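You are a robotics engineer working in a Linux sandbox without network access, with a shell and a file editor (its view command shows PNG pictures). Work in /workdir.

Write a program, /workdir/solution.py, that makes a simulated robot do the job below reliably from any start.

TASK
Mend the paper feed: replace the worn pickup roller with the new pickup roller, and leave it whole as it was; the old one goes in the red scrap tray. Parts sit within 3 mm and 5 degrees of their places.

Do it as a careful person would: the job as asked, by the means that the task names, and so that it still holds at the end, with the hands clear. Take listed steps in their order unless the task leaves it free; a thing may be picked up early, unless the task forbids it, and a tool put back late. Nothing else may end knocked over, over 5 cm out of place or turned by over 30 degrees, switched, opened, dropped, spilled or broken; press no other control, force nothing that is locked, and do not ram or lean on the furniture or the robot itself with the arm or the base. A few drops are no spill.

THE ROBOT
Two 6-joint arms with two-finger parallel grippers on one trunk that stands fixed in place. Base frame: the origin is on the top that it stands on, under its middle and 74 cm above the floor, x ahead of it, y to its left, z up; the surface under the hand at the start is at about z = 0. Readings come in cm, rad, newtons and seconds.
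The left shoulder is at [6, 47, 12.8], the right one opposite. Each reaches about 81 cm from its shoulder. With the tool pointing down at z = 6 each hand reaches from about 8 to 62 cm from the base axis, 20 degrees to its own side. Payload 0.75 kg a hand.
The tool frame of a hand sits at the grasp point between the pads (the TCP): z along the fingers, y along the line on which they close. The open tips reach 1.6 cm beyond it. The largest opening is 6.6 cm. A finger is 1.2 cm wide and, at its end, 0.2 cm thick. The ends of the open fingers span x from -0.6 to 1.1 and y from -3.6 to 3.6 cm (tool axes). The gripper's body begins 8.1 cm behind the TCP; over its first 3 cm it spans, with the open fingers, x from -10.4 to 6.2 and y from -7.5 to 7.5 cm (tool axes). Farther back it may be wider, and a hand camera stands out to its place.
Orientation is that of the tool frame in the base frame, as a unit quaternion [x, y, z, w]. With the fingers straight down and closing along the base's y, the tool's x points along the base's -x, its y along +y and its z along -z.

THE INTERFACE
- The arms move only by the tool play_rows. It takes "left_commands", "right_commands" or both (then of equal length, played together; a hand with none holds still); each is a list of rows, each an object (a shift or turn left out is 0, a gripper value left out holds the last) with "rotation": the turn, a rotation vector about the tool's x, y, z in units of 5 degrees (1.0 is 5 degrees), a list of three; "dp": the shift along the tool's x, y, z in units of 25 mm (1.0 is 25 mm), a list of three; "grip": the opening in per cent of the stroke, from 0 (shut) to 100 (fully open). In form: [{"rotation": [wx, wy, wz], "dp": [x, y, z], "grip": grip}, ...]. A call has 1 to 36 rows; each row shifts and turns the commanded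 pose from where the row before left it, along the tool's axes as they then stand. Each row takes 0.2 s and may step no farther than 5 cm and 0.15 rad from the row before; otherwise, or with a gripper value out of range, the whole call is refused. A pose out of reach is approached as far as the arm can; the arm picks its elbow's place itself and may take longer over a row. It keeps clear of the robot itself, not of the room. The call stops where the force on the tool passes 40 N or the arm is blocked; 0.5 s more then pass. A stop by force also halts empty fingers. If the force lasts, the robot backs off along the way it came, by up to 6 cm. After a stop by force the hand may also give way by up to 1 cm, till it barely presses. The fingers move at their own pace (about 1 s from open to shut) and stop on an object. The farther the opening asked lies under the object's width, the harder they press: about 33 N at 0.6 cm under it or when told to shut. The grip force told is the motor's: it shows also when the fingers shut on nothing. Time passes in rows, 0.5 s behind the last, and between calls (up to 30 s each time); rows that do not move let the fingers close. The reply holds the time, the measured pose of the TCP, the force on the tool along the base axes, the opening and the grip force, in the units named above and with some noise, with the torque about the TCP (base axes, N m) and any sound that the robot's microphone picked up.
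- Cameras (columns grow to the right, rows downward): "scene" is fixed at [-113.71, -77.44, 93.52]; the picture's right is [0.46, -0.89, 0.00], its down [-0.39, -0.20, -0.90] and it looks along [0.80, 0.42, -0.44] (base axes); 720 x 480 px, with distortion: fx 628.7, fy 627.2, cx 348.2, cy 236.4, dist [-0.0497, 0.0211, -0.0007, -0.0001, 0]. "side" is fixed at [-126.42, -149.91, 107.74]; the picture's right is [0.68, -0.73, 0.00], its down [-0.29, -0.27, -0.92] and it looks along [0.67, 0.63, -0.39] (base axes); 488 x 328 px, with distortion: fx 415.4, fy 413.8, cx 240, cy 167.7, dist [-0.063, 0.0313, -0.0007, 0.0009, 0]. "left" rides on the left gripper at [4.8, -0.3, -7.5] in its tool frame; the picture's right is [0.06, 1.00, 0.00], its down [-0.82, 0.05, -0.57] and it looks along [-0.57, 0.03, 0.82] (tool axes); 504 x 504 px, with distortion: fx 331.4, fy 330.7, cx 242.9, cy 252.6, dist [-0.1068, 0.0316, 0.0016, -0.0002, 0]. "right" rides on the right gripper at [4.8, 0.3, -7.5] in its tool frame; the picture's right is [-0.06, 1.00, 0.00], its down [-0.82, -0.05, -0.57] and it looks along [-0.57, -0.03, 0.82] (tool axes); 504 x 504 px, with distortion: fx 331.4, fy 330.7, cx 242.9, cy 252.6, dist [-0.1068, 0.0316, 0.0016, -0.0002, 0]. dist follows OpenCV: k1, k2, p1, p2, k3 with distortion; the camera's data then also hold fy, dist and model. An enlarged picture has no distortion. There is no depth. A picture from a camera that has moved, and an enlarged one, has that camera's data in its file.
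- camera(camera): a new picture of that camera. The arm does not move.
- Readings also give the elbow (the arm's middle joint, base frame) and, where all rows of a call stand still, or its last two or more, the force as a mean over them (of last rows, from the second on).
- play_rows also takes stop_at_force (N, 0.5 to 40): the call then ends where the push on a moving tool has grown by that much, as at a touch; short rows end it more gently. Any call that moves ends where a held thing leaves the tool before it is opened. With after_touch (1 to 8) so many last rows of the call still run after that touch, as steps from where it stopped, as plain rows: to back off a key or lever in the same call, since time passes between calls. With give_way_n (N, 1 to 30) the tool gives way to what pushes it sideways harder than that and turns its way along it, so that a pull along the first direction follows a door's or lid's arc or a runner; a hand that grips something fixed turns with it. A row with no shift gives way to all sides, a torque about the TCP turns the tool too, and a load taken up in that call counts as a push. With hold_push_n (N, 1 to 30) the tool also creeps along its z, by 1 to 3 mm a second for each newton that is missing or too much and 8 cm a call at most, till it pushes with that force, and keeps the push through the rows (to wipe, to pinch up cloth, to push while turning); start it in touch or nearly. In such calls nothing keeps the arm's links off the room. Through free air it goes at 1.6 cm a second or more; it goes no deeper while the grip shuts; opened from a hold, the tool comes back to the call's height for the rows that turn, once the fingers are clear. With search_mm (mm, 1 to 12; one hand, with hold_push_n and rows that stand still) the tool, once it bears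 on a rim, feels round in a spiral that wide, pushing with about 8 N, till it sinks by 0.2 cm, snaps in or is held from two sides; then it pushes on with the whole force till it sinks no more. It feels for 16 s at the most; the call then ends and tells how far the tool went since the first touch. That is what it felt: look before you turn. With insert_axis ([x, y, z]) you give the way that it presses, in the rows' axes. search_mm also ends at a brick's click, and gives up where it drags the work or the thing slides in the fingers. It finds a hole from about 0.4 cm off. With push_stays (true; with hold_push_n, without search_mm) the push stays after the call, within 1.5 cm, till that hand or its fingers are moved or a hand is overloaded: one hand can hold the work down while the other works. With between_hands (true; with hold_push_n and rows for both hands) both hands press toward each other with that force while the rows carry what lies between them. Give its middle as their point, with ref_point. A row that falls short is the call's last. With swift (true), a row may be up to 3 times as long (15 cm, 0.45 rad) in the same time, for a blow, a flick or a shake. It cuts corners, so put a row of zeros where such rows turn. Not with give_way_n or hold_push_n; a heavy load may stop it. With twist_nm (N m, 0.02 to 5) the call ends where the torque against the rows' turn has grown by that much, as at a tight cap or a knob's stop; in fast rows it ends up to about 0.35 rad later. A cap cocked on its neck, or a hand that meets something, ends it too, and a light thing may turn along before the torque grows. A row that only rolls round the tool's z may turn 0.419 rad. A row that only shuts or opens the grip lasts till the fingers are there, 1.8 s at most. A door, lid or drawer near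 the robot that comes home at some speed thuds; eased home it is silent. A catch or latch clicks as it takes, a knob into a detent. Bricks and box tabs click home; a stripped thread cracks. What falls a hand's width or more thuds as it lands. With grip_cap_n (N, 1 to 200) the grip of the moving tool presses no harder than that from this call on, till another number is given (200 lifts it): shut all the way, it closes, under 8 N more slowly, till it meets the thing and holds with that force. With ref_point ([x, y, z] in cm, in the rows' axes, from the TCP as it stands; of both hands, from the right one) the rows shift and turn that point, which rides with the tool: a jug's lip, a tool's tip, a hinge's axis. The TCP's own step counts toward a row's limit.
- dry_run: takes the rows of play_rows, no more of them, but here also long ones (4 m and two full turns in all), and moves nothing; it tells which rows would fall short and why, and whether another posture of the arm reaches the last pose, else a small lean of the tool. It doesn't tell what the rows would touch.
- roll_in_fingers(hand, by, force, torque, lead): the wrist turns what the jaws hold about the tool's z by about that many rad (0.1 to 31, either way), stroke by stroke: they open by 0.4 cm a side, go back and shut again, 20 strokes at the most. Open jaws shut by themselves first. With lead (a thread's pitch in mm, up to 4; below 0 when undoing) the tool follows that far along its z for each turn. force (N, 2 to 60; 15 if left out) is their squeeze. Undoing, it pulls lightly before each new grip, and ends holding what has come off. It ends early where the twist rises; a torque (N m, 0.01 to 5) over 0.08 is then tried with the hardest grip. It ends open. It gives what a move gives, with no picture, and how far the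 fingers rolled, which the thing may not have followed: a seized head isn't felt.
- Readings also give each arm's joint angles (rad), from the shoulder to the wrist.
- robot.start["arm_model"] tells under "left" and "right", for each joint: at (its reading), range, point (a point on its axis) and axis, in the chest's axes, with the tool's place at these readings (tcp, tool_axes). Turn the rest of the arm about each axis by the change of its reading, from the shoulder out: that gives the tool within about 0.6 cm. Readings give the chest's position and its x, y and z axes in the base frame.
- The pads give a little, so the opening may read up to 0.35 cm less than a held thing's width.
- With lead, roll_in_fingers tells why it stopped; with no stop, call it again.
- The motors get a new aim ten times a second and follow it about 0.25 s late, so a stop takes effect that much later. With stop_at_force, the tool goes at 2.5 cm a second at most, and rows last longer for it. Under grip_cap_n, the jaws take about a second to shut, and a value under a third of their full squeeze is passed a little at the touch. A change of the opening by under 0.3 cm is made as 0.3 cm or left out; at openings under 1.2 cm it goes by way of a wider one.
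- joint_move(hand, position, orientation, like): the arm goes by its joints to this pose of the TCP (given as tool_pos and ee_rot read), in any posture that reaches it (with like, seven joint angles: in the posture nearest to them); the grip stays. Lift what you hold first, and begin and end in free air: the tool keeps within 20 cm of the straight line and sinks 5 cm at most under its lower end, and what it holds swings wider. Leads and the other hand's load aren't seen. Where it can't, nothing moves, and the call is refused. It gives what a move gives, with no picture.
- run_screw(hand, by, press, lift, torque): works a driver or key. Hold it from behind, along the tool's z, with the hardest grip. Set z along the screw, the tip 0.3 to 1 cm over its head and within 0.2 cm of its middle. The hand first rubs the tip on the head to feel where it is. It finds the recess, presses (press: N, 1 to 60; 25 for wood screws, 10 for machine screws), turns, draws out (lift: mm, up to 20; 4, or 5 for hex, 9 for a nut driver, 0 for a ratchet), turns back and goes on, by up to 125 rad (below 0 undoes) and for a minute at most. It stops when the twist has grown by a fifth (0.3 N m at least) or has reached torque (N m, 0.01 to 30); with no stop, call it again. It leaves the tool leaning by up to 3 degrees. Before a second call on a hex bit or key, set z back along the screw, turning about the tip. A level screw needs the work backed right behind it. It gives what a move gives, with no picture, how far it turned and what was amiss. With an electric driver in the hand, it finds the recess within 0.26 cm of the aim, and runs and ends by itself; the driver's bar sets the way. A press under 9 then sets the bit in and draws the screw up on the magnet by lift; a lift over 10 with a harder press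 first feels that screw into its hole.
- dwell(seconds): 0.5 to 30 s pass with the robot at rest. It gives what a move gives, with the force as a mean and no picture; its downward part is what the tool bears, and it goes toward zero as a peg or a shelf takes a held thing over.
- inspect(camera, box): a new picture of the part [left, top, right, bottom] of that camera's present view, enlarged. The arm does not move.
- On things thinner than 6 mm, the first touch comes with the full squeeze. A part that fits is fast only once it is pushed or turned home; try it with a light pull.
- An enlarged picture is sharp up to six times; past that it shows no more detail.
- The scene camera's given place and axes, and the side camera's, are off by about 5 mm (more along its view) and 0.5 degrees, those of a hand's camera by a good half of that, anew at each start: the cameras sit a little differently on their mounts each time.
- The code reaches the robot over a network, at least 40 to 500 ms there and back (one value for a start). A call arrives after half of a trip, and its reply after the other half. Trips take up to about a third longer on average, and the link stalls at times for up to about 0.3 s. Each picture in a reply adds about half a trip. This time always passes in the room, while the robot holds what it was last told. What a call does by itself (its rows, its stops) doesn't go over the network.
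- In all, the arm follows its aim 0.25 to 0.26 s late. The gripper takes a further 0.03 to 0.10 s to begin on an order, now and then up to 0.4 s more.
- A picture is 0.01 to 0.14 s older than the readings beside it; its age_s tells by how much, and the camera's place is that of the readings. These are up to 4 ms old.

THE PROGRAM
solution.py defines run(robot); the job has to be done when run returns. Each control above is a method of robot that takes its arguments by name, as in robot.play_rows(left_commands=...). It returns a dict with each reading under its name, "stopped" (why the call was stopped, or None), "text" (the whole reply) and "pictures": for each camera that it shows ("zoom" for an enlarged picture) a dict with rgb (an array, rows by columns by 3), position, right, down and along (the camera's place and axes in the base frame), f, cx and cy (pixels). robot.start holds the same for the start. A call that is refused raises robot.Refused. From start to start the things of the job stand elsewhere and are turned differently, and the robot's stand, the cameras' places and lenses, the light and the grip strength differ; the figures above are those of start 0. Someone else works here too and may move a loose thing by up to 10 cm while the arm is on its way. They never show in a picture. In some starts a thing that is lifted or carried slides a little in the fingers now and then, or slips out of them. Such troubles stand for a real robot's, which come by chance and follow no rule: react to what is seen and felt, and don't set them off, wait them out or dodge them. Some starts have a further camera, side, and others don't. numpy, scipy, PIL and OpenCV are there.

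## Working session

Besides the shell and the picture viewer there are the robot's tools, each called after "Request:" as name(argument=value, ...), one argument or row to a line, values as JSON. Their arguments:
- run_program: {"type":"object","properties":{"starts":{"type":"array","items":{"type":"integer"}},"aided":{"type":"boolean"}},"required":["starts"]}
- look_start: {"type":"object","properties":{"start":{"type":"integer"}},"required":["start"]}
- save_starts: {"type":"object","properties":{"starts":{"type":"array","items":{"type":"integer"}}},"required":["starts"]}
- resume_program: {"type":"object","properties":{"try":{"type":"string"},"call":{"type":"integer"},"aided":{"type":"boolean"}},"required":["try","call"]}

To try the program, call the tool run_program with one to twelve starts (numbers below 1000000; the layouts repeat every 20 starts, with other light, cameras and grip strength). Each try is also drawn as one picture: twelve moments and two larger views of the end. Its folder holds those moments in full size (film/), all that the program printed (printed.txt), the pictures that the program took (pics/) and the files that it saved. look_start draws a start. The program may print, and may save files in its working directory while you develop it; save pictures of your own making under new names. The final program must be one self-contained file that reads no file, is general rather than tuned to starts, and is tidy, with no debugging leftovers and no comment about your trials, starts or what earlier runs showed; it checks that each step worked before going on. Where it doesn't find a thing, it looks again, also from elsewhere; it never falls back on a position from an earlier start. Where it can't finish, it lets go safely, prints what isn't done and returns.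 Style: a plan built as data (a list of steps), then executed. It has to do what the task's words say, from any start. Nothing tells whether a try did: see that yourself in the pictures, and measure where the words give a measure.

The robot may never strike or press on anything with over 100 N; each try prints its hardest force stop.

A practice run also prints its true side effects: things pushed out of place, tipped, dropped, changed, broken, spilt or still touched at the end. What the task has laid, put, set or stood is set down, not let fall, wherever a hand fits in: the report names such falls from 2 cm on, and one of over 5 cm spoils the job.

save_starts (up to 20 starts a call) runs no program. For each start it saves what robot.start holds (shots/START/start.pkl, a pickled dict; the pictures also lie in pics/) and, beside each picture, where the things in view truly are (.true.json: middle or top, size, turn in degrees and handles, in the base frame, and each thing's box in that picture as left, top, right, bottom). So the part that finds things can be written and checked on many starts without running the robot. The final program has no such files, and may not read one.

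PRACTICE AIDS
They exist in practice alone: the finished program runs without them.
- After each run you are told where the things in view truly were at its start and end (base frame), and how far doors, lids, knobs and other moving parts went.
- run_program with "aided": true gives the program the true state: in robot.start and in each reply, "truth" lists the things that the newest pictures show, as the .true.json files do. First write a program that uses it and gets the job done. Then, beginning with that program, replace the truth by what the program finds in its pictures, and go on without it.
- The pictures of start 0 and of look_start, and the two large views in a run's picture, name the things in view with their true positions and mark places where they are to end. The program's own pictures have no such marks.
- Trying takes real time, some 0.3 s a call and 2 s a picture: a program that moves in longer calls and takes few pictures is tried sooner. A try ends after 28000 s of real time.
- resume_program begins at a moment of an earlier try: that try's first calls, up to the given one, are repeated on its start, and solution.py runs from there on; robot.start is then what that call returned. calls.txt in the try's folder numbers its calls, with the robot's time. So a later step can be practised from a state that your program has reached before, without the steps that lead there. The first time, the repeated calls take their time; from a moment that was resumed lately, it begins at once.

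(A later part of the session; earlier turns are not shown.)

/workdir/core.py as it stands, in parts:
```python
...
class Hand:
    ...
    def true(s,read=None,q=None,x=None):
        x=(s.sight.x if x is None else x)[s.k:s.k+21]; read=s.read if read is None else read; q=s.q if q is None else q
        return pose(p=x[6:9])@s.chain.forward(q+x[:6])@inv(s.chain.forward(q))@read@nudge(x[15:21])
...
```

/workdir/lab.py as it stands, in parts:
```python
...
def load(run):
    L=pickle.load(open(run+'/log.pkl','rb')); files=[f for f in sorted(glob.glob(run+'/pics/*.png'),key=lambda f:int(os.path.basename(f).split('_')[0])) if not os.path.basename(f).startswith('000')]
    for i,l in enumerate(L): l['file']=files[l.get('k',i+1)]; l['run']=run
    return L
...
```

```bash
cd /workdir && cat src/d_arm.py
```

```text
# ---------------------------------------------------------------- the arms

JOINTS = [0, 1, 3, 4, 5, 6]


class Mishap(Exception):
    """Something went wrong that a fresh look and another go may put right."""


class Chain:
    """The kinematics of one arm."""

    def __init__(self, model, chest):
        self.at, self.limits = np.array(model['at'])[JOINTS], np.array(model['range'])[JOINTS]
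        self.axes = normed(np.array(model['axis'], float)[JOINTS] @ chest[:3, :3].T)
        self.points = apply(chest, np.array(model['point'])[JOINTS])
        self.home = chest @ pose(nearest_rotation(model['tool_axes']), model['tcp'])
        self.shoulder, elbow, wrist = self.points[[1, 2, 4]]
        self.length = norm(elbow - self.shoulder) + norm(wrist - elbow)
        self.wrist = apply(inv(self.home), wrist)

    def forward(self, q):
        """The tool's pose and the Jacobian at the joint angles q."""
        T, axes, points = np.eye(4), [], []
        for axis, point, rotation in zip(self.axes, self.points, turn(self.axes * (q - self.at)[:, None])):
            axes.append(T[:3, :3] @ axis)
            points.append(apply(T, point))
            T = T @ pose(rotation, point - rotation @ point)
        T = T @ self.home
        return T, np.vstack([np.cross(axes, T[:3, 3] - np.array(points)).T, np.transpose(axes)])

    def solve(self, goal, q):
        """Joint angles near q that reach the goal, or None."""
        weights = np.array([1, 1, 1, 20, 20, 20])
        for _ in range(60):
            T, jacobian = self.forward(q)
            miss, jacobian = weights * np.r_[goal[:3, 3] - T[:3, 3], rotvec(goal @ inv(T))], weights[:, None] * jacobian
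            if np.abs(miss).max() < 1e-3:
                return q
            change = np.linalg.solve(jacobian.T @ jacobian + 0.05 * np.eye(6), jacobian.T @ miss)
            q = np.clip(q + change * min(1, 0.4 / np.abs(change).max()), *self.limits.T)
        return None

    def spare(self, T):
        """How much farther the arm could stretch from this tool pose."""
        return self.length - norm(apply(T, self.wrist) - self.shoulder)


class Calibration:
    """A Kalman filter over the feed's place and, for each arm, what its readings are off by."""
    OFFSETS, BASE, MOUNT, DRIFT = slice(0, 6), slice(6, 9), slice(9, 15), slice(15, 21)
    ARM = {'left': slice(3, 24), 'right': slice(24, 45)}
    WANDER = np.r_[[0.04] * 3, [0.003] * 3]

    def __init__(self):
        arm = np.r_[0.025, 0.008, 0.008, 0.06, 0.03, 0.05, 0.3, 0.3, 0.15, [0.35] * 3, [0.004] * 3, self.WANDER]
        self.state = np.zeros(45)
        self.covariance = np.diag(np.r_[5, 5, 0.3, arm, arm] ** 2)

    def feed(self, state=None):
        x, y, yaw = (self.state if state is None else state)[:3]
        return pose(turn(yaw * UP), [x, y, 0])

    def wander(self, name, distance):
        """The part of an arm's error that no offset explains changes as the arm moves."""
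        index, keep = np.arange(45)[self.ARM[name]][self.DRIFT], np.exp(-distance / 25)
        self.state[index] *= keep
        self.covariance[index, :] *= keep
        self.covariance[:, index] *= keep
        self.covariance[index, index] += (1 - keep ** 2) * self.WANDER ** 2

    def update(self, predict, fit, pivot, floor):
        """Take in a fitted pose that predict(state) should equal. An implausible one is refused."""
        centre = pose(position=pivot)

        def miss(state):
            return twist(inv(predict(state) @ centre) @ fit.pose @ centre)

        state, noise = self.state, np.linalg.inv(fit.information) + np.diag(np.square(floor))
        for _ in range(2):
            error = miss(state)
            slope = np.stack([(error - miss(state + 1e-5 * e)) / 1e-5 for e in np.eye(len(state))], 1)
            expected = slope @ self.covariance @ slope.T + noise
            gain = self.covariance @ slope.T @ np.linalg.inv(expected)
            surprise = error + slope @ (state - self.state)
            state = self.state + gain @ surprise
        self.chi = surprise @ np.linalg.solve(expected, surprise)
        if self.chi > 60:
            return False
        self.state, self.covariance = state, self.covariance - gain @ expected @ gain.T
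        return True


class Hand:
    """One arm with its gripper and camera. Its goals are true poses; the calibration turns them into commands."""

    def __init__(self, robot, calibration, name):
        self.robot, self.calibration, self.name = robot, calibration, name
        self.side = 1 if name == 'left' else -1
        start = robot.start
        self.chain = Chain(start['arm_model'][name], pose(np.transpose(start['chest axes']), start['chest position']))
        self.reading = None
        self.note(start)
        self.command = self.reading
        self.told_mount = inv(self.reading) @ View(start['pictures'][name]).told
        self.calibrated = False
        self.load, self.grasp = None, None      # the part in the fingers and its pose in the tool's frame

    def note(self, reply):
        def read(key):
            return np.array(reply[f'{self.name}_{key}'])

        before, self.reading = self.reading, pose(Rotation.from_quat(read('ee_rot')).as_matrix(), read('tool_pos'))
        self.joints, self.force, self.opening = read('joint angles')[JOINTS], read('force'), float(read('grip_width'))
        if before is not None:
            moved = twist(inv(before) @ self.reading)
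            self.calibration.wander(self.name, norm(moved[:3]) + 10 * norm(moved[3:]))

    def errors(self, state=None):
        return (self.calibration.state if state is None else state)[Calibration.ARM[self.name]]

    def corrected(self, reading, joints, state=None):
        errors = self.errors(state)
        bent = self.chain.forward(joints + errors[Calibration.OFFSETS])[0] @ inv(self.chain.forward(joints)[0])
        return pose(position=errors[Calibration.BASE]) @ bent @ reading @ nudge(errors[Calibration.DRIFT])

    @property
    def pose(self):
        return self.corrected(self.reading, self.joints)

    @property
    def height(self):
        return self.pose[2, 3]

    def mount(self, state=None):
        return nudge(self.errors(state)[Calibration.MOUNT]) @ self.told_mount

    def aim(self, goal):
        """The reading at which the tool truly stands at the goal, or None if that is out of reach."""
        reading, joints = goal, self.joints
        for _ in range(3):
            joints = self.chain.solve(reading, joints)
            if joints is None:
                return None
            reading = goal @ inv(self.corrected(reading, joints)) @ reading
        return reading

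    def spare(self, goal):
        reading = self.aim(goal) if self.chain.spare(goal) > 0.2 else None
        return -1. if reading is None else self.chain.spare(reading)

    # moving

    def play(self, rows, **options):
        for first in range(0, len(rows), 36):
            reply = self.robot.play_rows(**{self.name + '_commands': rows[first:first + 36]}, **options)
            self.note(reply)
            if reply['stopped'] or first + 36 >= len(rows):
                break
        if reply['stopped'] or norm(self.command[:3, 3] - self.reading[:3, 3]) > 3.5:
            self.command = self.reading
        return reply

    def drive(self, commands, step, **options):
        """Go through the commanded poses on straight lines."""
        rows = []
        for command in commands:
            shift, spin = np.split(twist(inv(self.command) @ command), 2)
            n = max(1, int(np.ceil(max(norm(shift) / step, norm(spin) / 0.12))))
            rows += [{'dp': (turn(-spin * i / n) @ shift / n / 2.5).tolist(),
                      'rotation': (np.degrees(spin) / n / 5).tolist()} for i in range(n)]
            self.command = command
        return self.play(rows, **options)

    def go(self, *goals, step=2.):
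        commands = [self.aim(goal) for goal in goals]
        if any(command is None for command in commands):
            raise Mishap(f'the {self.name} hand cannot reach a pose on its way')
        stopped = self.drive(commands, step)['stopped']
        if stopped:
            raise Mishap(f'the {self.name} hand was stopped: {stopped}')

    def shift(self, by, spin=(0, 0, 0), step=1., **options):
        return self.drive([pose(turn(spin) @ self.command[:3, :3], self.command[:3, 3] + by)], step, **options)

    def grip(self, opening, **options):
        self.play([{'grip': float(np.clip(100 * opening / FULL_OPENING, 0, 100))}], **options)

    def miss(self, goal, point=(0, 0, 0)):
        """What is left to go, for a point that rides with the tool: a shift and a turn."""
        now = self.pose
        return apply(goal, point) - apply(now, point), rotvec(goal @ inv(now))

    def rise_to(self, height):
        """Go straight up. The joints have play, so the command has to lead."""
        for _ in range(8):
            short = height - self.height
            if short < 0.15:
                return
            slack = np.clip(1.0 - (self.command[2, 3] - self.reading[2, 3]), 0.1, 1.4)
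            self.shift((short + 0.6 * slack) * UP, step=0.7)

    def descend(self, goal, point=(0, 0, 0), step=0.7, push=12.):
        """Come straight down to the goal and steer the sideways miss out on the way.

        False if something holds the tool back before it is there.
        """
        free = np.clip(self.force[2], 3., 6.)
        for _ in range(60):
            shift, spin = self.miss(goal, point)
            left = -shift[2]
            if left < 0.12:
                return True
            down = min(left - 0.04, max(step, 0.4 * left - 0.5))
            aside = 0.6 * shift[:2] * (norm(shift[:2]) > 0.035)
            self.shift(np.r_[aside, -down] - np.cross(0.5 * spin, self.pose[:3, :3] @ point), 0.5 * spin)
            if self.force[2] - free > push:
                break
        return False

    def press(self, height, push, step=0.25):
        """Go straight down till the tool is at that height. False if it is first held back with that push."""
        free = np.clip(self.force[2], 2., 6.)
        for _ in range(int((self.height - height + 3) / step)):
            if self.height < height:
                return True
            self.shift(-step * UP)
            if self.force[2] - free > push:
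                break
        return False

    def ease(self):
        """Stop bearing down, without lifting."""
        below = self.reading[2, 3] - self.command[2, 3]
        if below > 0.3:
            self.shift((below - 0.1) * UP)

    # looking

    def look(self, around=None, radius=0.):
        """A picture, enlarged to a ball around a point of the room if one is given."""
        if around is None:
            reply = self.robot.camera(camera=self.name)
        else:
            whole = View(self.robot.start['pictures'][self.name])
            point = apply(inv(self.pose @ self.mount()), around)
            half = np.clip(whole.focal[0] * radius / max(point[2], 1), 45, 250)
            middle = np.clip(whole.pixels(point)[0], half, whole.size - half)
            reply = self.robot.inspect(camera=self.name, box=[int(v) for v in np.r_[middle - half, middle + half]])
        view = View(next(iter(reply['pictures'].values())))
        reading, joints = view.told @ inv(self.told_mount), self.joints
        view.eye = lambda state=None: self.corrected(reading, joints, state) @ self.mount(state)
        view.opening = self.opening
        self.shade(view)
        return view

    def shade(self, view):
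        covered = np.zeros(view.blind.shape, np.uint8)
        for side in (-1, 1):
            corners = view.pixels(apply(inv(self.mount()), on_finger(FINGER_SHADE, side, view.opening)))
            cv2.fillPoly(covered, [np.round(np.clip(corners, -5000, 5000)).astype(np.int32)], 1)
        view.blind = cv2.dilate(covered, np.ones((11, 11), np.uint8)) > 0

    def find_fingers(self, view):
        """Learn from the fingers in the picture where the camera sits on the gripper."""
        view.blind[:] = False
        pivot = np.array([0, 0, 1.5])
        fit = track(view, finger_edges(view.opening), inv(self.mount()), [0.5] * 3 + [0.004] * 3, 25, pivot)
        fit.information = fit.information - np.diag([0, 0, 0, 1, 1, 1]) * 0.99 / 0.004 ** 2
        found = fit.share > 0.7 and self.calibration.update(lambda state: inv(self.mount(state)), fit, pivot,
                                                            [0.01, 0.01, 0.02, 0.01, 0.01, 0.01])
        self.shade(view)
        return found
```

```bash
cd /workdir && cat src/f_job.py src/y_aided.py src/z_dev.py
```

```text
# ---------------------------------------------------------------- the job

MAST = [Drum(5.5, (0, 5)), Drum(3, (0, 60))]
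LEAFLET = [Box((0, 6), (-21.5, 21.5), (0, 30))]
FEED_PIVOT = np.array([0, 0, 6.])


class Job:
    def __init__(self, robot):
        self.robot, self.calibration, self.parts = robot, Calibration(), make_parts()
        self.hands = [Hand(robot, self.calibration, name) for name in ('left', 'right')]
        self.busy = None
        self.tray = self.leaflet = None

    @property
    def feed(self):
        return self.calibration.feed()

    # what stands where

    def on_shaft(self, part, height=None):
        return raised(self.feed, part.seat if height is None else height)

    def scene(self, without=None):
        """Everything that stands about, as poses with solids."""
        things = [(self.feed, FEED), (np.eye(4), MAST), (self.tray, [TRAY]), (self.leaflet, LEAFLET)]
        for part in self.parts.values():
            if part is not without and part.where != 'hand':
                things.append((self.on_shaft(part) if part.where == 'shaft' else part.place, part.hull))
        return [(place, solids) for place, solids in things if place is not None]

    def clearance(self, points, without=None):
        return min(solid.distance(apply(inv(place), points)).min()
                   for place, solids in self.scene(without) for solid in solids)

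    def in_the_way(self, hand, view, without=None):
        """The parts that may hide something in this view, with their poses in the camera."""
        seen = inv(view.eye())
        others = [(seen @ (self.on_shaft(part) if part.where == 'shaft' else part.place), part.hull)
                  for part in self.parts.values()
                  if part is not without and (part.where == 'shaft' or part.where != 'hand' and part.place is not None)]
        if hand.load is not None and hand.load is not without:
            others.append((inv(hand.mount()) @ hand.grasp, hand.load.hull))
        return others

    # measuring

    def see_feed(self, hand, view, guess=None, reach=10):
        def predict(state=None):
            return inv(view.eye(state)) @ self.calibration.feed(state)

        fit = track(view, FEED, predict() if guess is None else guess, [1, 1, 1, 0.1, 0.1, 0.1], reach, FEED_PIVOT,
                    self.in_the_way(hand, view))
        return fit.share > 0.6 and self.calibration.update(predict, fit, FEED_PIVOT, [0.01, 0.01, 0.02, 0.0015, 0.0015, 0.001])

    def see_part(self, hand, part, place, spread, reach):
        """Measure a part that should be near this pose in an enlarged picture; its pose, or None."""
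        middle = part.height / 2 * UP
        view = hand.look(apply(place, middle), np.hypot(part.radius, part.height / 2) + 0.9)
        others = self.in_the_way(hand, view, part) + [(inv(view.eye()) @ self.feed, FEED)]
        fit = track(view, part.solids, inv(view.eye()) @ place, spread, reach, middle, others, step=0.1)
        return view.eye() @ fit.pose if fit.share > 0.3 else None

    def see_load(self, hand):
        """Make sure that the part is still between the fingers, and find how it sits there."""
        part = hand.load
        if hand.opening < 2 * part.radius - 0.6:
            raise Mishap(f'the {part.name} is no longer in the fingers')
        tool = hand.pose
        place = self.see_part(hand, part, tool @ hand.grasp, [0.3, 0.3, 0.3, 0.02, 0.02, 0.001], 25)
        if place is None:
            raise Mishap(f'the {part.name} does not sit well in the fingers')
        hand.grasp = inv(tool) @ place

    # getting about

    def use(self, hand):
        for other in self.hands:
            if other is not hand:
                self.rest(other)
        if not hand.calibrated:
            self.calibrate(hand)

    def rest(self, hand):
        goal = pose(pointing_down(0), [25, 35 * hand.side, 26])
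        if norm(hand.pose[:3, 3] - goal[:3, 3]) > 4:
            self.travel(hand, goal)

    def travel(self, hand, goal, without=None):
        """Go to the goal, over whatever stands between."""
        start, points = hand.pose, hand_points(hand.opening)
        if hand.load is not None:
            outward = hand.load.hull[0].circle(1.5)[0]
            points = np.vstack([points, apply(hand.grasp, hand.load.radius * outward)])
        shift, spin = goal[:3, 3] - start[:3, 3], rotvec(goal @ inv(start))
        count = int(max(norm(shift[:2]) / 2, norm(spin) / 0.15)) + 2
        way = [pose(turn(t * spin) @ start[:3, :3], start[:3, 3] + t * shift) for t in np.linspace(0, 1, count)]
        heights = np.array([T[2, 3] for T in way])
        for k in range(1, count - 1):
            while heights[k] < 32 and self.clearance(apply(way[k], points) + (heights[k] - way[k][2, 3] - 0.8) * UP, without) < 0.8:
                heights[k] += 0.5
        steps = np.abs(np.arange(count) - np.arange(count)[:, None])
        heights = np.max(heights - 2. * np.maximum(steps - 1, 0), 1)
        if heights[0] > start[2, 3] + 1:
            hand.rise_to(heights[0] - 0.5)
        hand.go(*[raised(T, height - T[2, 3]) for T, height in zip(way[1:], heights[1:])], goal, step=2.5)

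    def work_yaw(self, hand):
        """At the shaft the fingers close across the row of rollers, with the camera toward the own shoulder."""
        return np.degrees(self.calibration.state[2]) - 90 * hand.side

    def calibrate(self, hand):
        for height, back in ((19, 2), (14.5, 2)):
            goal = pose(pointing_down(self.work_yaw(hand)), apply(self.feed, [0, 0, height]))
            away = normed(np.r_[hand.chain.shoulder[:2] - goal[:2, 3], 0])
            goal[:3, 3] += back * away
            while hand.spare(goal) < 2.5:
                goal[:3, 3] += away
            self.travel(hand, goal)
            view = hand.look()
            if not hand.calibrated:
                hand.find_fingers(view)
                hand.calibrated = self.see_feed(hand, view, self.aim_at_feed(view), 20)
            else:
                self.see_feed(hand, view)
        if not hand.calibrated:
            raise Mishap(f'the {hand.name} hand does not see the paper feed')

    def aim_at_feed(self, view):
        guess = inv(view.eye()) @ self.feed
        tone = view.tone(1.0)
        count, _, stats, centres = cv2.connectedComponentsWithStats((tone[..., 2] > 0.3).astype(np.uint8))
        clip = apply(guess, [0, -3.16, 7.2])
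        blobs = [centres[k] for k in range(1, count) if stats[k, 4] > 100]
        if not blobs:
            return guess
        nearest = min(blobs, key=lambda c: norm(c - view.pixels(clip)[0]))
        return pose(align(clip, view.rays(nearest)[0])) @ guess

    # taking and setting down

    def grasp_pose(self, part, place, yaw):
        rotation = pointing_down(yaw)
        return pose(rotation, place[:3, 3] + (part.hold + TIP) * UP - PAD_MIDDLE * rotation[:, 0])

    def best_yaw(self, hand, part, place, without=None):
        """The yaw that leaves the hand most room at this place, and that room."""
        points, options = hand_points(2 * part.radius + 1.4), []
        for change in range(0, 181, 15):
            yaw = self.work_yaw(hand) + change * hand.side
            room = self.clearance(apply(self.grasp_pose(part, place, yaw), points), part)
            options.append((min(room, 1.5) - change / 400, yaw, room))
        return max(options)[1:]

    def take_off_shaft(self, hand, part):
        hand.grip(2 * part.radius + 1.4)
        grasp = lambda: self.grasp_pose(part, self.on_shaft(part), self.work_yaw(hand))
        self.travel(hand, raised(grasp(), 13 - grasp()[2, 3]))
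        if not self.see_feed(hand, hand.look()):
            raise Mishap('the paper feed is not seen')
        if not hand.descend(grasp()):
            raise Mishap(f'something is in the way of the {part.name}')
        self.close_on(hand, part, self.on_shaft(part))
        hand.rise_to(hand.height + SHAFT_TOP + 1.3 - part.seat)
        self.see_load(hand)

    def take_up(self, hand, part):
        hand.grip(2 * part.radius + 1.8)
        for _ in range(4):
            yaw, _ = self.best_yaw(hand, part, part.place)
            expected = part.place
            self.travel(hand, raised(self.grasp_pose(part, expected, yaw), part.height - part.hold + 2.5))
            self.find_near(hand, part)
            if norm(part.place[:2, 3] - expected[:2, 3]) < 1.2:
                break
        else:
            raise Mishap(f'the {part.name} does not stay in one place')
        if not hand.descend(self.grasp_pose(part, part.place, yaw)):
            raise Mishap(f'something is in the way of the {part.name}')
        self.close_on(hand, part, part.place)
        hand.rise_to(hand.height + 2)
        self.see_load(hand)

    def close_on(self, hand, part, place):
        hand.grip(0)
        if abs(hand.opening - (2 * part.radius - 0.1)) > 0.3:
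            raise Mishap(f'the fingers missed the {part.name}')
        hand.load, hand.grasp, part.where = part, inv(hand.pose) @ place, 'hand'
        hand.grasp[1, 3] = 0

    def carrying(self, hand, place, yaw):
        """The tool's pose that stands the held part upright at this place."""
        rotation = pointing_down(yaw)
        rotation = align(rotation @ hand.grasp[:3, 2], UP) @ rotation
        return pose(rotation, place[:3, 3] - rotation @ hand.grasp[:3, 3])

    def let_go(self, hand, where):
        part = hand.load
        part.place, part.where = pose(position=(hand.pose @ hand.grasp)[:3, 3]), where
        hand.ease()
        hand.grip(2 * part.radius + 1.3)
        hand.load = None
        top = SHAFT_TOP if where == 'shaft' else 0
        hand.rise_to(max(top, part.place[2, 3] + part.height) + TIP + 2)

    def set_down(self, hand, place, where):
        part = hand.load
        yaw = self.work_yaw(hand) if where == 'tray' else self.best_yaw(hand, part, place)[0]
        self.travel(hand, raised(self.carrying(hand, place, yaw), 4.5 if where == 'tray' else 3))
        self.see_load(hand)
        goal = self.carrying(hand, place, yaw)
        if hand.descend(raised(goal, 0.7), hand.grasp[:3, 3], push=8) and hand.press(goal[2, 3] - 1.5, push=6, step=0.2):
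            raise Mishap(f'the {part.name} meets nothing to stand on')
        self.let_go(hand, where)
        self.find_near(hand, part)

    def put_on_shaft(self, hand):
        part = hand.load

        def at(height):
            return self.carrying(hand, self.on_shaft(part, height), self.work_yaw(hand))

        self.travel(hand, at(SHAFT_TOP + 3))
        for attempt in range(6):
            self.see_load(hand)
            if not self.see_feed(hand, hand.look()):
                raise Mishap('the paper feed is not seen')
            hand.descend(at(SHAFT_TOP - 0.1), hand.grasp[:3, 3], step=0.3, push=6)
            hand.press(at(SHAFT_TOP - 0.6)[2, 3], push=8, step=0.2)
            if hand.height < at(SHAFT_TOP - 0.45)[2, 3]:
                break
            hand.rise_to(at(SHAFT_TOP + 2.5)[2, 3])
        else:
            raise Mishap(f'the {part.name} does not go onto the shaft')
        hand.press(at(part.seat + 0.8)[2, 3], push=10, step=0.5)
        hand.press(at(part.seat - 0.4)[2, 3], push=7)
        self.let_go(hand, 'shaft')
        self.see_feed(hand, hand.look())
        place = self.see_part(hand, part, self.on_shaft(part), [0.05, 0.05, 0.5, 0.01, 0.01, 0.001], 20)
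        if part.name == 'clip':
            self.push_home(hand, part)

    def push_home(self, hand, part):
        hand.grip(0)
        rotation = pointing_down(self.work_yaw(hand))
        top = pose(rotation, self.on_shaft(part, part.seat + part.height + TIP)[:3, 3] - 0.35 * rotation[:, 0])
        hand.rise_to(top[2, 3] + 3)
        hand.descend(raised(top, 0.4), step=0.4)
        hand.press(top[2, 3] - 0.6, push=28, step=0.15)
        hand.ease()
        hand.rise_to(top[2, 3] + 2)
        hand.grip(3)
        self.see_feed(hand, hand.look())
        place = self.see_part(hand, part, self.on_shaft(part), [0.05, 0.05, 0.5, 0.01, 0.01, 0.001], 20)

    # whole moves

    def reach(self, hand, part, place):
        """How much reach the hand has to spare for handling the part at this place."""
        return hand.spare(raised(self.grasp_pose(part, place, self.work_yaw(hand)), 3))

    def free_spot(self, part, hands):
        """A place on the table near the feed that these hands reach, clear of everything else."""
        outward = part.hull[0].circle(1.5)[0]
        spots = [pose(position=[x, y, 0]) for x in np.arange(11, 42, 2.) for y in np.arange(-34, 35, 2.)]
        spots.sort(key=lambda spot: norm(spot[:3, 3] - apply(self.feed, [-6, 0, 0])))
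        for room in (4.5, 3, 1.5):
            for spot in spots:
                if (self.clearance(apply(spot, part.radius * outward + UP), part) > room
                        and all(self.reach(hand, part, spot) > 3 and self.best_yaw(hand, part, spot)[1] > 1.2 for hand in hands)):
                    return spot
        raise Mishap(f'there is no room to set the {part.name} down')

    def move(self, part, where):
        """Bring the part one leg nearer to its destination."""
        def spare(hand, at):
            place = {'shaft': self.on_shaft(part, SHAFT_TOP - 1.5), 'tray': self.tray, 'table': part.place}[at]
            return self.reach(hand, part, place)

        ends = [part.where] if where == 'table' else [part.where, where]
        hand = max(self.hands, key=lambda hand: min(spare(hand, at) for at in ends))
        takers = [hand]
        if min(spare(hand, at) for at in ends) < (2.5 if 'shaft' not in ends else min(2.5, max(spare(h, 'shaft') for h in self.hands) - 0.1)):
            hand = max(self.hands, key=lambda hand: spare(hand, part.where))
            takers, where = self.hands, 'table'
        self.use(hand)
        if part.where == 'shaft':
            self.take_off_shaft(hand, part)
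        else:
            self.take_up(hand, part)
        if where == 'shaft':
            self.put_on_shaft(hand)
        elif where == 'tray':
            self.set_down(hand, raised(self.tray, TRAY_FLOOR), 'tray')
        else:
            self.set_down(hand, self.free_spot(part, takers), 'table')

    def bring(self, name, where):
        part = self.parts[name]
        for _ in range(8):
            try:
                if part.where == where:
                    return
                self.move(part, where)
            except Mishap as mishap:
                print(f'{mishap}; looking again')
                self.recover(part)
        raise Mishap(f'the {name} did not get to the {where}')

    def withdraw(self):
        for hand in self.hands:
            self.rest(hand)


PLAN = [
    ('find everything', Job.survey),
    ('take the clip off', Job.bring, 'clip', 'table'),
    ('take the gear off', Job.bring, 'gear', 'table'),
    ('put the worn roller in the scrap tray', Job.bring, 'worn roller', 'tray'),
    ('fit the new roller', Job.bring, 'new roller', 'shaft'),
    ('put the gear back', Job.bring, 'gear', 'shaft'),
    ('put the clip back', Job.bring, 'clip', 'shaft'),
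    ('take the hands away', Job.withdraw),
] if hasattr(Job, 'survey') else []


# ---- aided stand-ins
NAMES={'clip':'orange shaft clip','gear':'feed gear','worn roller':'worn pickup roller','new roller':'new pickup roller'}
def _tp(t,z=0): return pose(turn(np.radians(t['yaw'])*UP),[t['centre'][0],t['centre'][1],z])
def _survey(self):
    for cam in ('scene',): self.robot.camera(camera=cam)
    T=TRUTH
    self.calibration.state[:2]=T['feed gear']['centre'][:2]
    L=T['leaflet']; self.leaflet=_tp(L)@pose(turn(np.pi/2*UP))@pose(turn([0,np.arctan(0.5),0]),[-9.65,0,0])
    self.parts['new roller'].place=pose(position=T['new pickup roller']['centre'][:2]+[0])
    if 'scrap tray' not in T:
        h=self.hands[0]; self.rest(self.hands[1]); h.go(pose(pointing_down(0),[12,10,30])); h.look()
    self.tray=_tp(T['scrap tray'])
def _find_near(self,hand,part):
    for i in range(5):
        try: return _find_once(self,hand,part)
        except Mishap as m:
            print('again',m); self.robot.dwell(seconds=1.5)
            if i==4: raise
def _find_once(self,hand,part):
    view=hand.look()
    t=view.truth.get(NAMES[part.name])
    if t is None:
        self.robot.camera(camera='scene'); t=TRUTH[NAMES[part.name]]; part.place=pose(position=t['centre'][:2]+[0]); return
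    if t['tilt']>10: raise Mishap(f'{part.name} is tilted {t}')
    off=self.feed[:2,3]-np.array(FEED_TRUE[0])
    guess=pose(position=[t['centre'][0]+off[0],t['centre'][1]+off[1],t['foot_top_z'][0]])
    fit=track(view,part.solids,inv(view.eye())@guess,[1,1,0.3,.005,.005,.001],20,part.height/2*UP)
    part.place=view.eye()@fit.pose
    if norm(part.place[:2,3]-hand.pose[:2,3])>2: return
    place=self.see_part(hand,part,part.place,[.5,.5,.4,.005,.005,.001],20)
    if place is None: raise Mishap(f'{part.name} not fitted')
    part.place=pose(position=place[:3,3]); print('   found',part.name,part.place[:3,3].round(2),'guess',guess[:3,3].round(2))
def _recover(self,part):
    for c in ('left','right','scene'): self.robot.camera(camera=c)
    print('RECOVER',TRUTH[NAMES[part.name]])
    self.robot.dwell(seconds=2)
    for c in ('left','right','scene'): self.robot.camera(camera=c)
    print('RECOVER',TRUTH[NAMES[part.name]])
    raise SystemExit
Job.survey=_survey; Job.find_near=_find_near; Job.recover=_recover
PLAN = [
    ('find everything', Job.survey),
    ('take the clip off', Job.bring, 'clip', 'table'),
    ('take the gear off', Job.bring, 'gear', 'table'),
    ('put the worn roller in the scrap tray', Job.bring, 'worn roller', 'tray'),
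    ('fit the new roller', Job.bring, 'new roller', 'shaft'),
    ('put the gear back', Job.bring, 'gear', 'shaft'),
    ('put the clip back', Job.bring, 'clip', 'shaft'),
    ('take the hands away', Job.withdraw)]
def run(robot):
    job=Job(robot)
    for title,action,*args in PLAN:
        print('=======',title)
        try: action(job,*args)
        except SystemExit: return
# ---- development hooks
import pickle, traceback, time as _time
np.set_printoptions(suppress=True,linewidth=220,precision=2)
TRUTH={}; FEED_TRUE=[]; LOG=[]; JOB=[]; LAST={}
class Spy:
    def __init__(s,robot):
        s.r=robot; s.Refused=robot.Refused; s.start=robot.start; s.n=0; s.take(robot.start)
    def take(s,rep):
        LAST['truth']={t['name']:t for t in rep.get('truth') or []}
        TRUTH.update(LAST['truth'])
        if not FEED_TRUE and 'feed gear' in TRUTH: FEED_TRUE.append(TRUTH['feed gear']['centre'][:2])
        if rep.get('pictures'): LAST['pic']=next(iter(rep['pictures'].values())); LAST['k']=LAST.get('k',-2)+1
        if 'time' in rep: LAST['time']=rep['time']
    def __getattr__(s,k):
        def f(**kw):
            s.n+=1; LAST['n']=s.n
            rep=getattr(s.r,k)(**kw); s.take(rep); open('texts.txt','a').write('#%d %s\n'%(s.n,rep['text'].split('truth')[0].replace('\n',' | '))); return rep
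        return f
def _wrap(cls,name,after=None,before=None):
    f=getattr(cls,name) if isinstance(cls,type) else cls[name]
    def g(*a,**k):
        if before: before(*a,**k)
        r=f(*a,**k)
        if after: after(r,*a,**k)
        return r
    if isinstance(cls,type): setattr(cls,name,g)
    else: cls[name]=g
def _played(rep,h,rows,**k):
    U=inv(h.calibration.feed()); s=''
    if h.load is not None: s='part %s'%apply(U@h.pose@h.grasp,[0,0,0])
    extra=[v for kk,v in rep.items() if 'sound' in kk and v]
    print('  #%d %.1f %s n%d'%(LAST['n'],rep['time'],h.name[0],len(rows)),apply(U,h.pose[:3,3]),s,'lag',h.reading[:3,3]-h.command[:3,3],'F',h.force,'w',h.opening,rep['stopped'] or '',extra or '', rep['text'][-200:] if 'sound' in rep['text'] and not extra else '')
_wrap(Hand,'play',_played)
def _looked(v,h,*a,**k):
    v.truth=LAST['truth']; job=JOB[0]
    v.rec=dict(n=LAST['n'],k=LAST['k'],pic=LAST['pic'],eye=v.eye(),mount=h.mount(),opening=h.opening,hand=h.name,truth=v.truth,feed=job.feed,load=h.load and h.load.name,grasp=h.grasp,where={p.name:p.where for p in job.parts.values()},fits=[])
    LOG.append(v.rec)
_wrap(Hand,'look',_looked)
def _tracked(fit,view,solids,T,spread,reach,*a,**k):
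    if not hasattr(view,'rec'): return
    who='feed' if solids is FEED else next((p.name for p in JOB[0].parts.values() if p.solids is solids),'other')
    view.rec['fits'].append((who,fit.pose,fit.share)); d=twist(inv(T)@fit.pose); s=''
    if who in NAMES:
        W=view.eye()@fit.pose; t=view.truth.get(NAMES[who]); off=np.r_[JOB[0].feed[:2,3]-np.array(FEED_TRUE[0]),0] if FEED_TRUE else 0
        s='world %s tilt %.1f'%(apply(W,JOB[0].parts[who].height/2*UP)-off,np.degrees(np.arccos(min(1,W[2,2]))))+(' true %s tilt %s yaw %s'%(t['centre'],t['tilt'],t['yaw']) if t else '')
    print('  #%d fit %s share %.2f moved'%(view.rec['n'],who,fit.share),d[:3],np.degrees(d[3:]),s)
_wrap(globals(),'track',_tracked)
_wrap(Calibration,'update',lambda r,c,*a,**k:print('     chi %.1f'%c.chi,r))
_wrap(Job,'__init__',lambda r,j,*a:JOB.append(j))
for _n in ('take_off_shaft','take_up','set_down','put_on_shaft','calibrate','let_go','travel'):
    _wrap(Job,_n,before=lambda j,h,*a,_n=_n,**k:print(' --',_n,h.name))
for _n in ('descend','press','rise_to'):
    _wrap(Hand,_n,before=lambda h,*a,_n=_n,**k:print('  -',_n))
_wrap(Job,'see_load',lambda r,j,h,*a,**k:print('     grasp',h.grasp[:3,3],np.degrees(np.arcsin(h.grasp[:2,2]))))
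NAMES={'clip':'orange shaft clip','gear':'feed gear','worn roller':'worn pickup roller','new roller':'new pickup roller'}
_run=run
def run(robot):
    t=_time.process_time()
    try: _run(Spy(robot))
    except Exception: traceback.print_exc(file=__import__('sys').stdout)
    finally:
        for l in LOG: l['pic']={k:v for k,v in l['pic'].items() if k!='rgb'}
        pickle.dump(LOG,open('log.pkl','wb')); print('cpu',_time.process_time()-t)
```

```bash
cd /workdir && cat mont.py && ls shots/0 shots/0/pics runs && python3 -c "
import json,glob
print(json.dumps(json.load(open(glob.glob('shots/0/pics/*scene*.true.json')[0])),indent=0)[:2500])
"
```

```text
import sys, cv2, numpy as np
def mont(files, cols, out, scale=1.0, rot=False, label=True):
    ims=[]
    for f in files:
        im=cv2.imread(f) if isinstance(f,str) else f
        if rot: im=im[::-1,::-1].copy()
        if scale!=1: im=cv2.resize(im,None,fx=scale,fy=scale,interpolation=cv2.INTER_CUBIC if scale>1 else cv2.INTER_AREA)
        if label and isinstance(f,str): cv2.putText(im,'/'.join(f.split('/')[-3:]).replace('pics/','')[-34:],(3,14),0,0.45,(0,255,255),1)
        ims.append(im)
    h=max(i.shape[0] for i in ims); w=max(i.shape[1] for i in ims)
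    rows=(len(ims)+cols-1)//cols
    M=np.zeros((rows*h,cols*w,3),np.uint8)
    for k,i in enumerate(ims): M[(k//cols)*h:(k//cols)*h+i.shape[0],(k%cols)*w:(k%cols)*w+i.shape[1]]=i
    cv2.imwrite(out,M)
if __name__=='__main__':
    mont(sys.argv[4:],int(sys.argv[2]),sys.argv[1],float(sys.argv[3]))
runs:
002_start13
003_start14
004_start14
004_start6
005_start2
006_start0
007_start0
007_start2
008_start0
009_start0
010_start0
010_start1
010_start3
011_start3
011_start4
011_start5
011_start7

shots/0:
pics
start.pkl

shots/0/pics:
000_left.json
000_left.png
000_left.true.json
000_right.json
000_right.png
000_right.true.json
000_scene.json
000_scene.png
000_scene.true.json
000_side.json
000_side.png
000_side.true.json
{
"time_s": 0.0,
"things": [
{
"name": "brake roller",
"centre": [
29.0,
-12.6,
4.4
],
"size": [
3.0,
3.0,
3.4
],
"yaw": -90.0,
"tilt": 0,
"foot_top_z": [
2.7,
6.1
],
"box": [
371,
270,
382,
283
]
},
{
"name": "new pickup roller",
"centre": [
13.6,
-7.1,
1.7
],
"size": [
2.9,
2.9,
3.4
],
"yaw": 142.0,
"tilt": 0,
"foot_top_z": [
0.0,
3.4
],
"box": [
329,
298,
340,
312
]
},
{
"name": "feed gear",
"centre": [
29.0,
-9.4,
6.9
],
"size": [
3.9,
3.9,
1.6
],
"yaw": -90.0,
"tilt": 0,
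"foot_top_z": [
6.1,
7.7
],
"box": [
359,
263,
374,
272
]
},
{
"name": "green shaft clip",
"centre": [
29.0,
-12.5,
6.9
],
"size": [
1.6,
1.6,
1.4
],
"yaw": -90.0,
"tilt": 0,
"foot_top_z": [
6.2,
7.6
],
"box": [
374,
265,
379,
272
]
},
{
"name": "orange shaft clip",
"centre": [
29.0,
-9.4,
8.5
],
"size": [
1.6,
1.6,
1.4
],
"yaw": -90.0,
"tilt": 0,
"foot_top_z": [
7.8,
9.2
],
"box": [
364,
258,
370,
265
]
},
{
"name": "worn pickup roller",
"centre": [
29.0,
-9.4,
4.4
],
"size": [
3.0,
3.0,
3.4
],
"yaw": -90.0,
"tilt": 0,
"foot_top_z": [
2.7,
6.1
],
"box": [
361,
270,
371,
281
]
},
{
"name": "red scrap tray",
"top": [
28.7,
12.8,
0.4
],
"size": [
12.0,
9.0
],
"yaw": -77.0
},
{
"name": "scrap tray",
"centre": [
28.7,
12.8,
1.2
],
"size": [
13.0,
10.0,
2.4
],
"yaw": -77.0,
"tilt": 0,
"foot_top_z": [
0.0,
2.4
],
"box": [
279,
254,
324,
280
]
},
{
"name": "leaflet",
"centre": [
55.6,
-18.9,
13.3
],
"size": [
42.0,
19.3,
26.5
],
"yaw": -98.0,
"tilt": 0,
"foot_top_z": [
0.0,
26.5
],
"box": [
358,
160,
507,
284
]
}
]
}
```

View /workdir/start0/pics/000_scene.png

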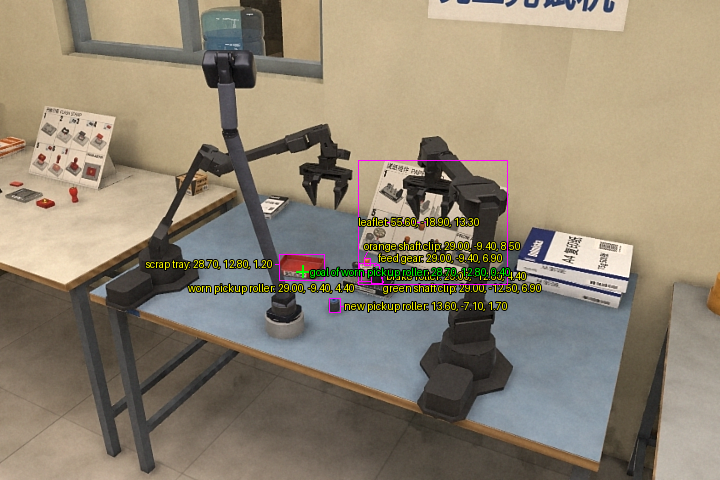

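```bash
cd /workdir && ls runs/004_start14/pics | head -60; ls runs/002_start13/pics runs/003_start14/pics runs/005_start2/pics| head -90; python3 - <<'E'
import json,glob
for s in range(20):
    T={}
    for f in glob.glob(f'shots/{s}/pics/*.true.json'):
        for t in json.load(open(f))['things']: T[t['name']]=t
    g=lambda n:(T[n]['centre'][:2],T[n]['yaw']) if n in T else None
    import pickle
    S=pickle.load(open(f'shots/{s}/start.pkl','rb'))
    print(s,'feed',g('feed gear'),'new',g('new pickup roller'),'tray',g('scrap tray'),'leaf',g('leaflet'),'L',S['left_tool_pos'],'R',S['right_tool_pos'], [k for k in T if k not in ('feed gear','new pickup roller','scrap tray','leaflet','red scrap tray','brake roller','green shaft clip','orange shaft clip','worn pickup roller')])
E
```

```text
000_left.json
000_left.png
000_right.json
000_right.png
000_scene.json
000_scene.png
000_side.json
000_side.png
007_right.json
007_right.png
008_zoom.json
008_zoom.png
011_right.json
011_right.png
012_zoom.json
012_zoom.png
016_right.json
016_right.png
017_zoom.json
017_zoom.png
020_right.json
020_right.png
021_zoom.json
021_zoom.png
025_right.json
025_right.png
026_zoom.json
026_zoom.png
029_right.json
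029_right.png
030_zoom.json
030_zoom.png
034_right.json
034_right.png
035_zoom.json
035_zoom.png
038_right.json
038_right.png
039_zoom.json
039_zoom.png
043_right.json
043_right.png
044_zoom.json
044_zoom.png
047_right.json
047_right.png
048_zoom.json
048_zoom.png
051_right.json
051_right.png
053_zoom.json
053_zoom.png
056_right.json
056_right.png
057_zoom.json
057_zoom.png
061_right.json
061_right.png
062_zoom.json
062_zoom.png
runs/002_start13/pics:
000_left.json
000_left.png
000_right.json
000_right.png
000_scene.json
000_scene.png
000_side.json
000_side.png
001_zoom.json
001_zoom.png
002_zoom.json
002_zoom.png
004_right.json
004_right.png
007_right.json
007_right.png
008_zoom.json
008_zoom.png
011_right.json
011_right.png
014_right.json
014_right.png
015_zoom.json
015_zoom.png
017_right.json
017_right.png
018_zoom.json
018_zoom.png
022_right.json
022_right.png
023_zoom.json
023_zoom.png

runs/003_start14/pics:
000_left.json
000_left.png
000_right.json
000_right.png
000_scene.json
000_scene.png
000_side.json
000_side.png
006_right.json
006_right.png
007_zoom.json
007_zoom.png
011_right.json
011_right.png
012_zoom.json
012_zoom.png
015_right.json
015_right.png
016_zoom.json
016_zoom.png
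020_right.json
020_right.png
021_zoom.json
021_zoom.png
024_right.json
024_right.png
025_zoom.json
025_zoom.png
029_right.json
029_right.png
030_zoom.json
030_zoom.png
033_right.json
033_right.png
034_zoom.json
034_zoom.png
038_right.json
038_right.png
039_zoom.json
039_zoom.png
042_right.json
042_right.png
043_zoom.json
043_zoom.png
047_right.json
047_right.png
048_zoom.json
048_zoom.png
051_right.json
051_right.png
052_zoom.json
052_zoom.png
055_right.json
055_right.png
057_zoom.json
0 feed ([29.0, -9.4], -90.0) new ([13.6, -7.1], 142.0) tray ([28.7, 12.8], -77.0) leaf ([55.6, -18.9], -98.0) L [28.6, 3.61, 24.58] R [32.2, -26.54, 24.8] []
1 feed ([34.0, 5.6], -90.0) new ([25.2, -2.1], 131.0) tray ([30.3, 27.2], -63.0) leaf ([58.4, 13.3], -78.0) L [30.44, 17.91, 24.74] R [28.13, -6.43, 28.39] []
2 feed ([29.0, -9.4], -90.0) new ([31.7, -24.4], -90.0) tray ([26.8, 7.7], -64.0) leaf ([57.2, -12.7], -76.0) L [34.78, 5.68, 24.59] R [27.81, -21.83, 30.24] []
3 feed ([24.0, -4.4], -90.0) new ([24.2, 7.2], 108.0) tray ([12.9, 17.5], -123.0) leaf ([43.3, 1.7], -89.0) L [32.64, 13.39, 24.69] R [33.15, -12.01, 24.68] []
4 feed ([34.0, -4.4], -90.0) new ([38.9, -20.3], -172.0) tray ([29.7, 14.9], -63.0) leaf ([60.7, 6.5], -77.0) L [34.65, 6.5, 24.58] R [31.81, -15.29, 24.76] []
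5 feed ([29.0, -9.4], -90.0) new ([29.5, -24.3], 106.0) tray ([27.9, 7.9], -78.0) leaf ([55.6, -12.9], -76.0) L [34.86, 5.13, 24.59] R [32.26, -34.34, 30.61] []
6 feed ([29.0, -4.4], -90.0) new ([17.7, -9.2], 48.0) tray ([26.6, 19.8], -98.0) leaf ([53.8, -10.1], -101.0) L [32.1, 14.64, 24.65] R [31.05, -16.72, 24.74] []
7 feed ([29.0, -4.4], -90.0) new ([27.3, -27.5], -159.0) tray ([33.7, 14.2], -70.0) leaf ([56.9, -15.7], -91.0) L [34.26, 8.35, 24.6] R [34.08, -24.08, 27.03] []
8 feed ([34.0, -9.4], -90.0) new ([30.6, -25.7], -30.0) tray ([34.5, 18.1], -90.0) leaf ([62.7, -0.4], -95.0) L [28.78, 1.87, 24.58] R [34.7, -23.23, 24.76] []
9 feed ([29.0, -14.4], -90.0) new ([35.7, -28.7], -13.0) tray ([27.6, 13.6], -124.0) leaf ([60.8, -12.9], -88.0) L [39.64, 47.08, 24.24] R [39.97, -39.66, 24.8] ['box of gel pens', 'ream of copy paper']
10 feed ([24.0, 0.6], -90.0) new ([30.9, -2.2], 136.0) tray ([13.4, 21.8], -105.0) leaf ([46.9, 9.5], -97.0) L [31.21, 16.49, 24.74] R [33.43, -11.24, 24.67] []
11 feed ([19.0, -14.4], -90.0) new ([12.2, -31.8], -113.0) tray None leaf ([47.8, -6.5], -80.0) L [39.72, 46.93, 28.48] R [33.07, -34.69, 28.94] ['box of gel pens', 'ream of copy paper', 'box of label rolls']
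12 feed ([19.0, -14.4], -90.0) new ([27.0, -8.6], -77.0) tray ([17.6, 3.3], -68.0) leaf ([43.8, -9.6], -85.0) L [39.59, 47.04, 24.27] R [29.85, -32.87, 24.86] ['box of gel pens', 'box of label rolls', 'ream of copy paper']
13 feed ([19.0, -14.4], -90.0) new ([28.6, -22.9], 37.0) tray None leaf ([44.1, -16.1], -89.0) L [39.53, 47.09, 20.28] R [26.0, -32.81, 36.0] ['box of gel pens', 'box of label rolls']
14 feed ([29.0, 0.6], -90.0) new ([15.5, -14.4], 112.0) tray ([15.2, 0.2], 113.0) leaf ([57.7, 14.0], -102.0) L [27.1, 9.89, 27.81] R [30.87, -17.2, 24.8] []
15 feed ([34.0, -4.4], -90.0) new ([26.3, -18.3], -35.0) tray ([28.9, 16.6], -72.0) leaf ([56.9, 5.5], -79.0) L [33.6, 10.74, 24.68] R [31.19, -16.53, 29.72] []
16 feed ([29.0, -4.4], -90.0) new ([24.7, -22.4], -139.0) tray ([23.8, 17.4], -89.0) leaf ([55.1, 2.8], -92.0) L [34.21, 8.37, 24.57] R [34.26, -23.87, 24.75] []
17 feed ([29.0, -9.4], -90.0) new ([17.4, -18.8], -111.0) tray ([34.5, 10.9], -79.0) leaf ([54.1, -15.9], -94.0) L [28.73, 2.56, 24.61] R [31.08, -27.93, 28.02] []
18 feed ([34.0, 0.6], -90.0) new ([27.8, 5.8], 88.0) tray ([33.4, 18.3], -100.0) leaf ([53.1, -11.9], -95.0) L [31.6, 15.7, 24.7] R [34.56, -7.37, 24.6] []
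19 feed ([34.0, 5.6], -90.0) new ([30.7, -16.2], 49.0) tray ([34.9, 29.9], -123.0) leaf ([61.3, 6.9], -108.0) L [33.47, 25.0, 24.76] R [34.84, -5.8, 24.53] []
```

```bash
cd /workdir && python3 mont.py v/m1.png 5 0.6 $(for s in 0 1 2 3 4 5 6 7 8 9; do echo shots/$s/pics/000_left.png shots/$s/pics/000_right.png; done)
```

```text
(no output)
```

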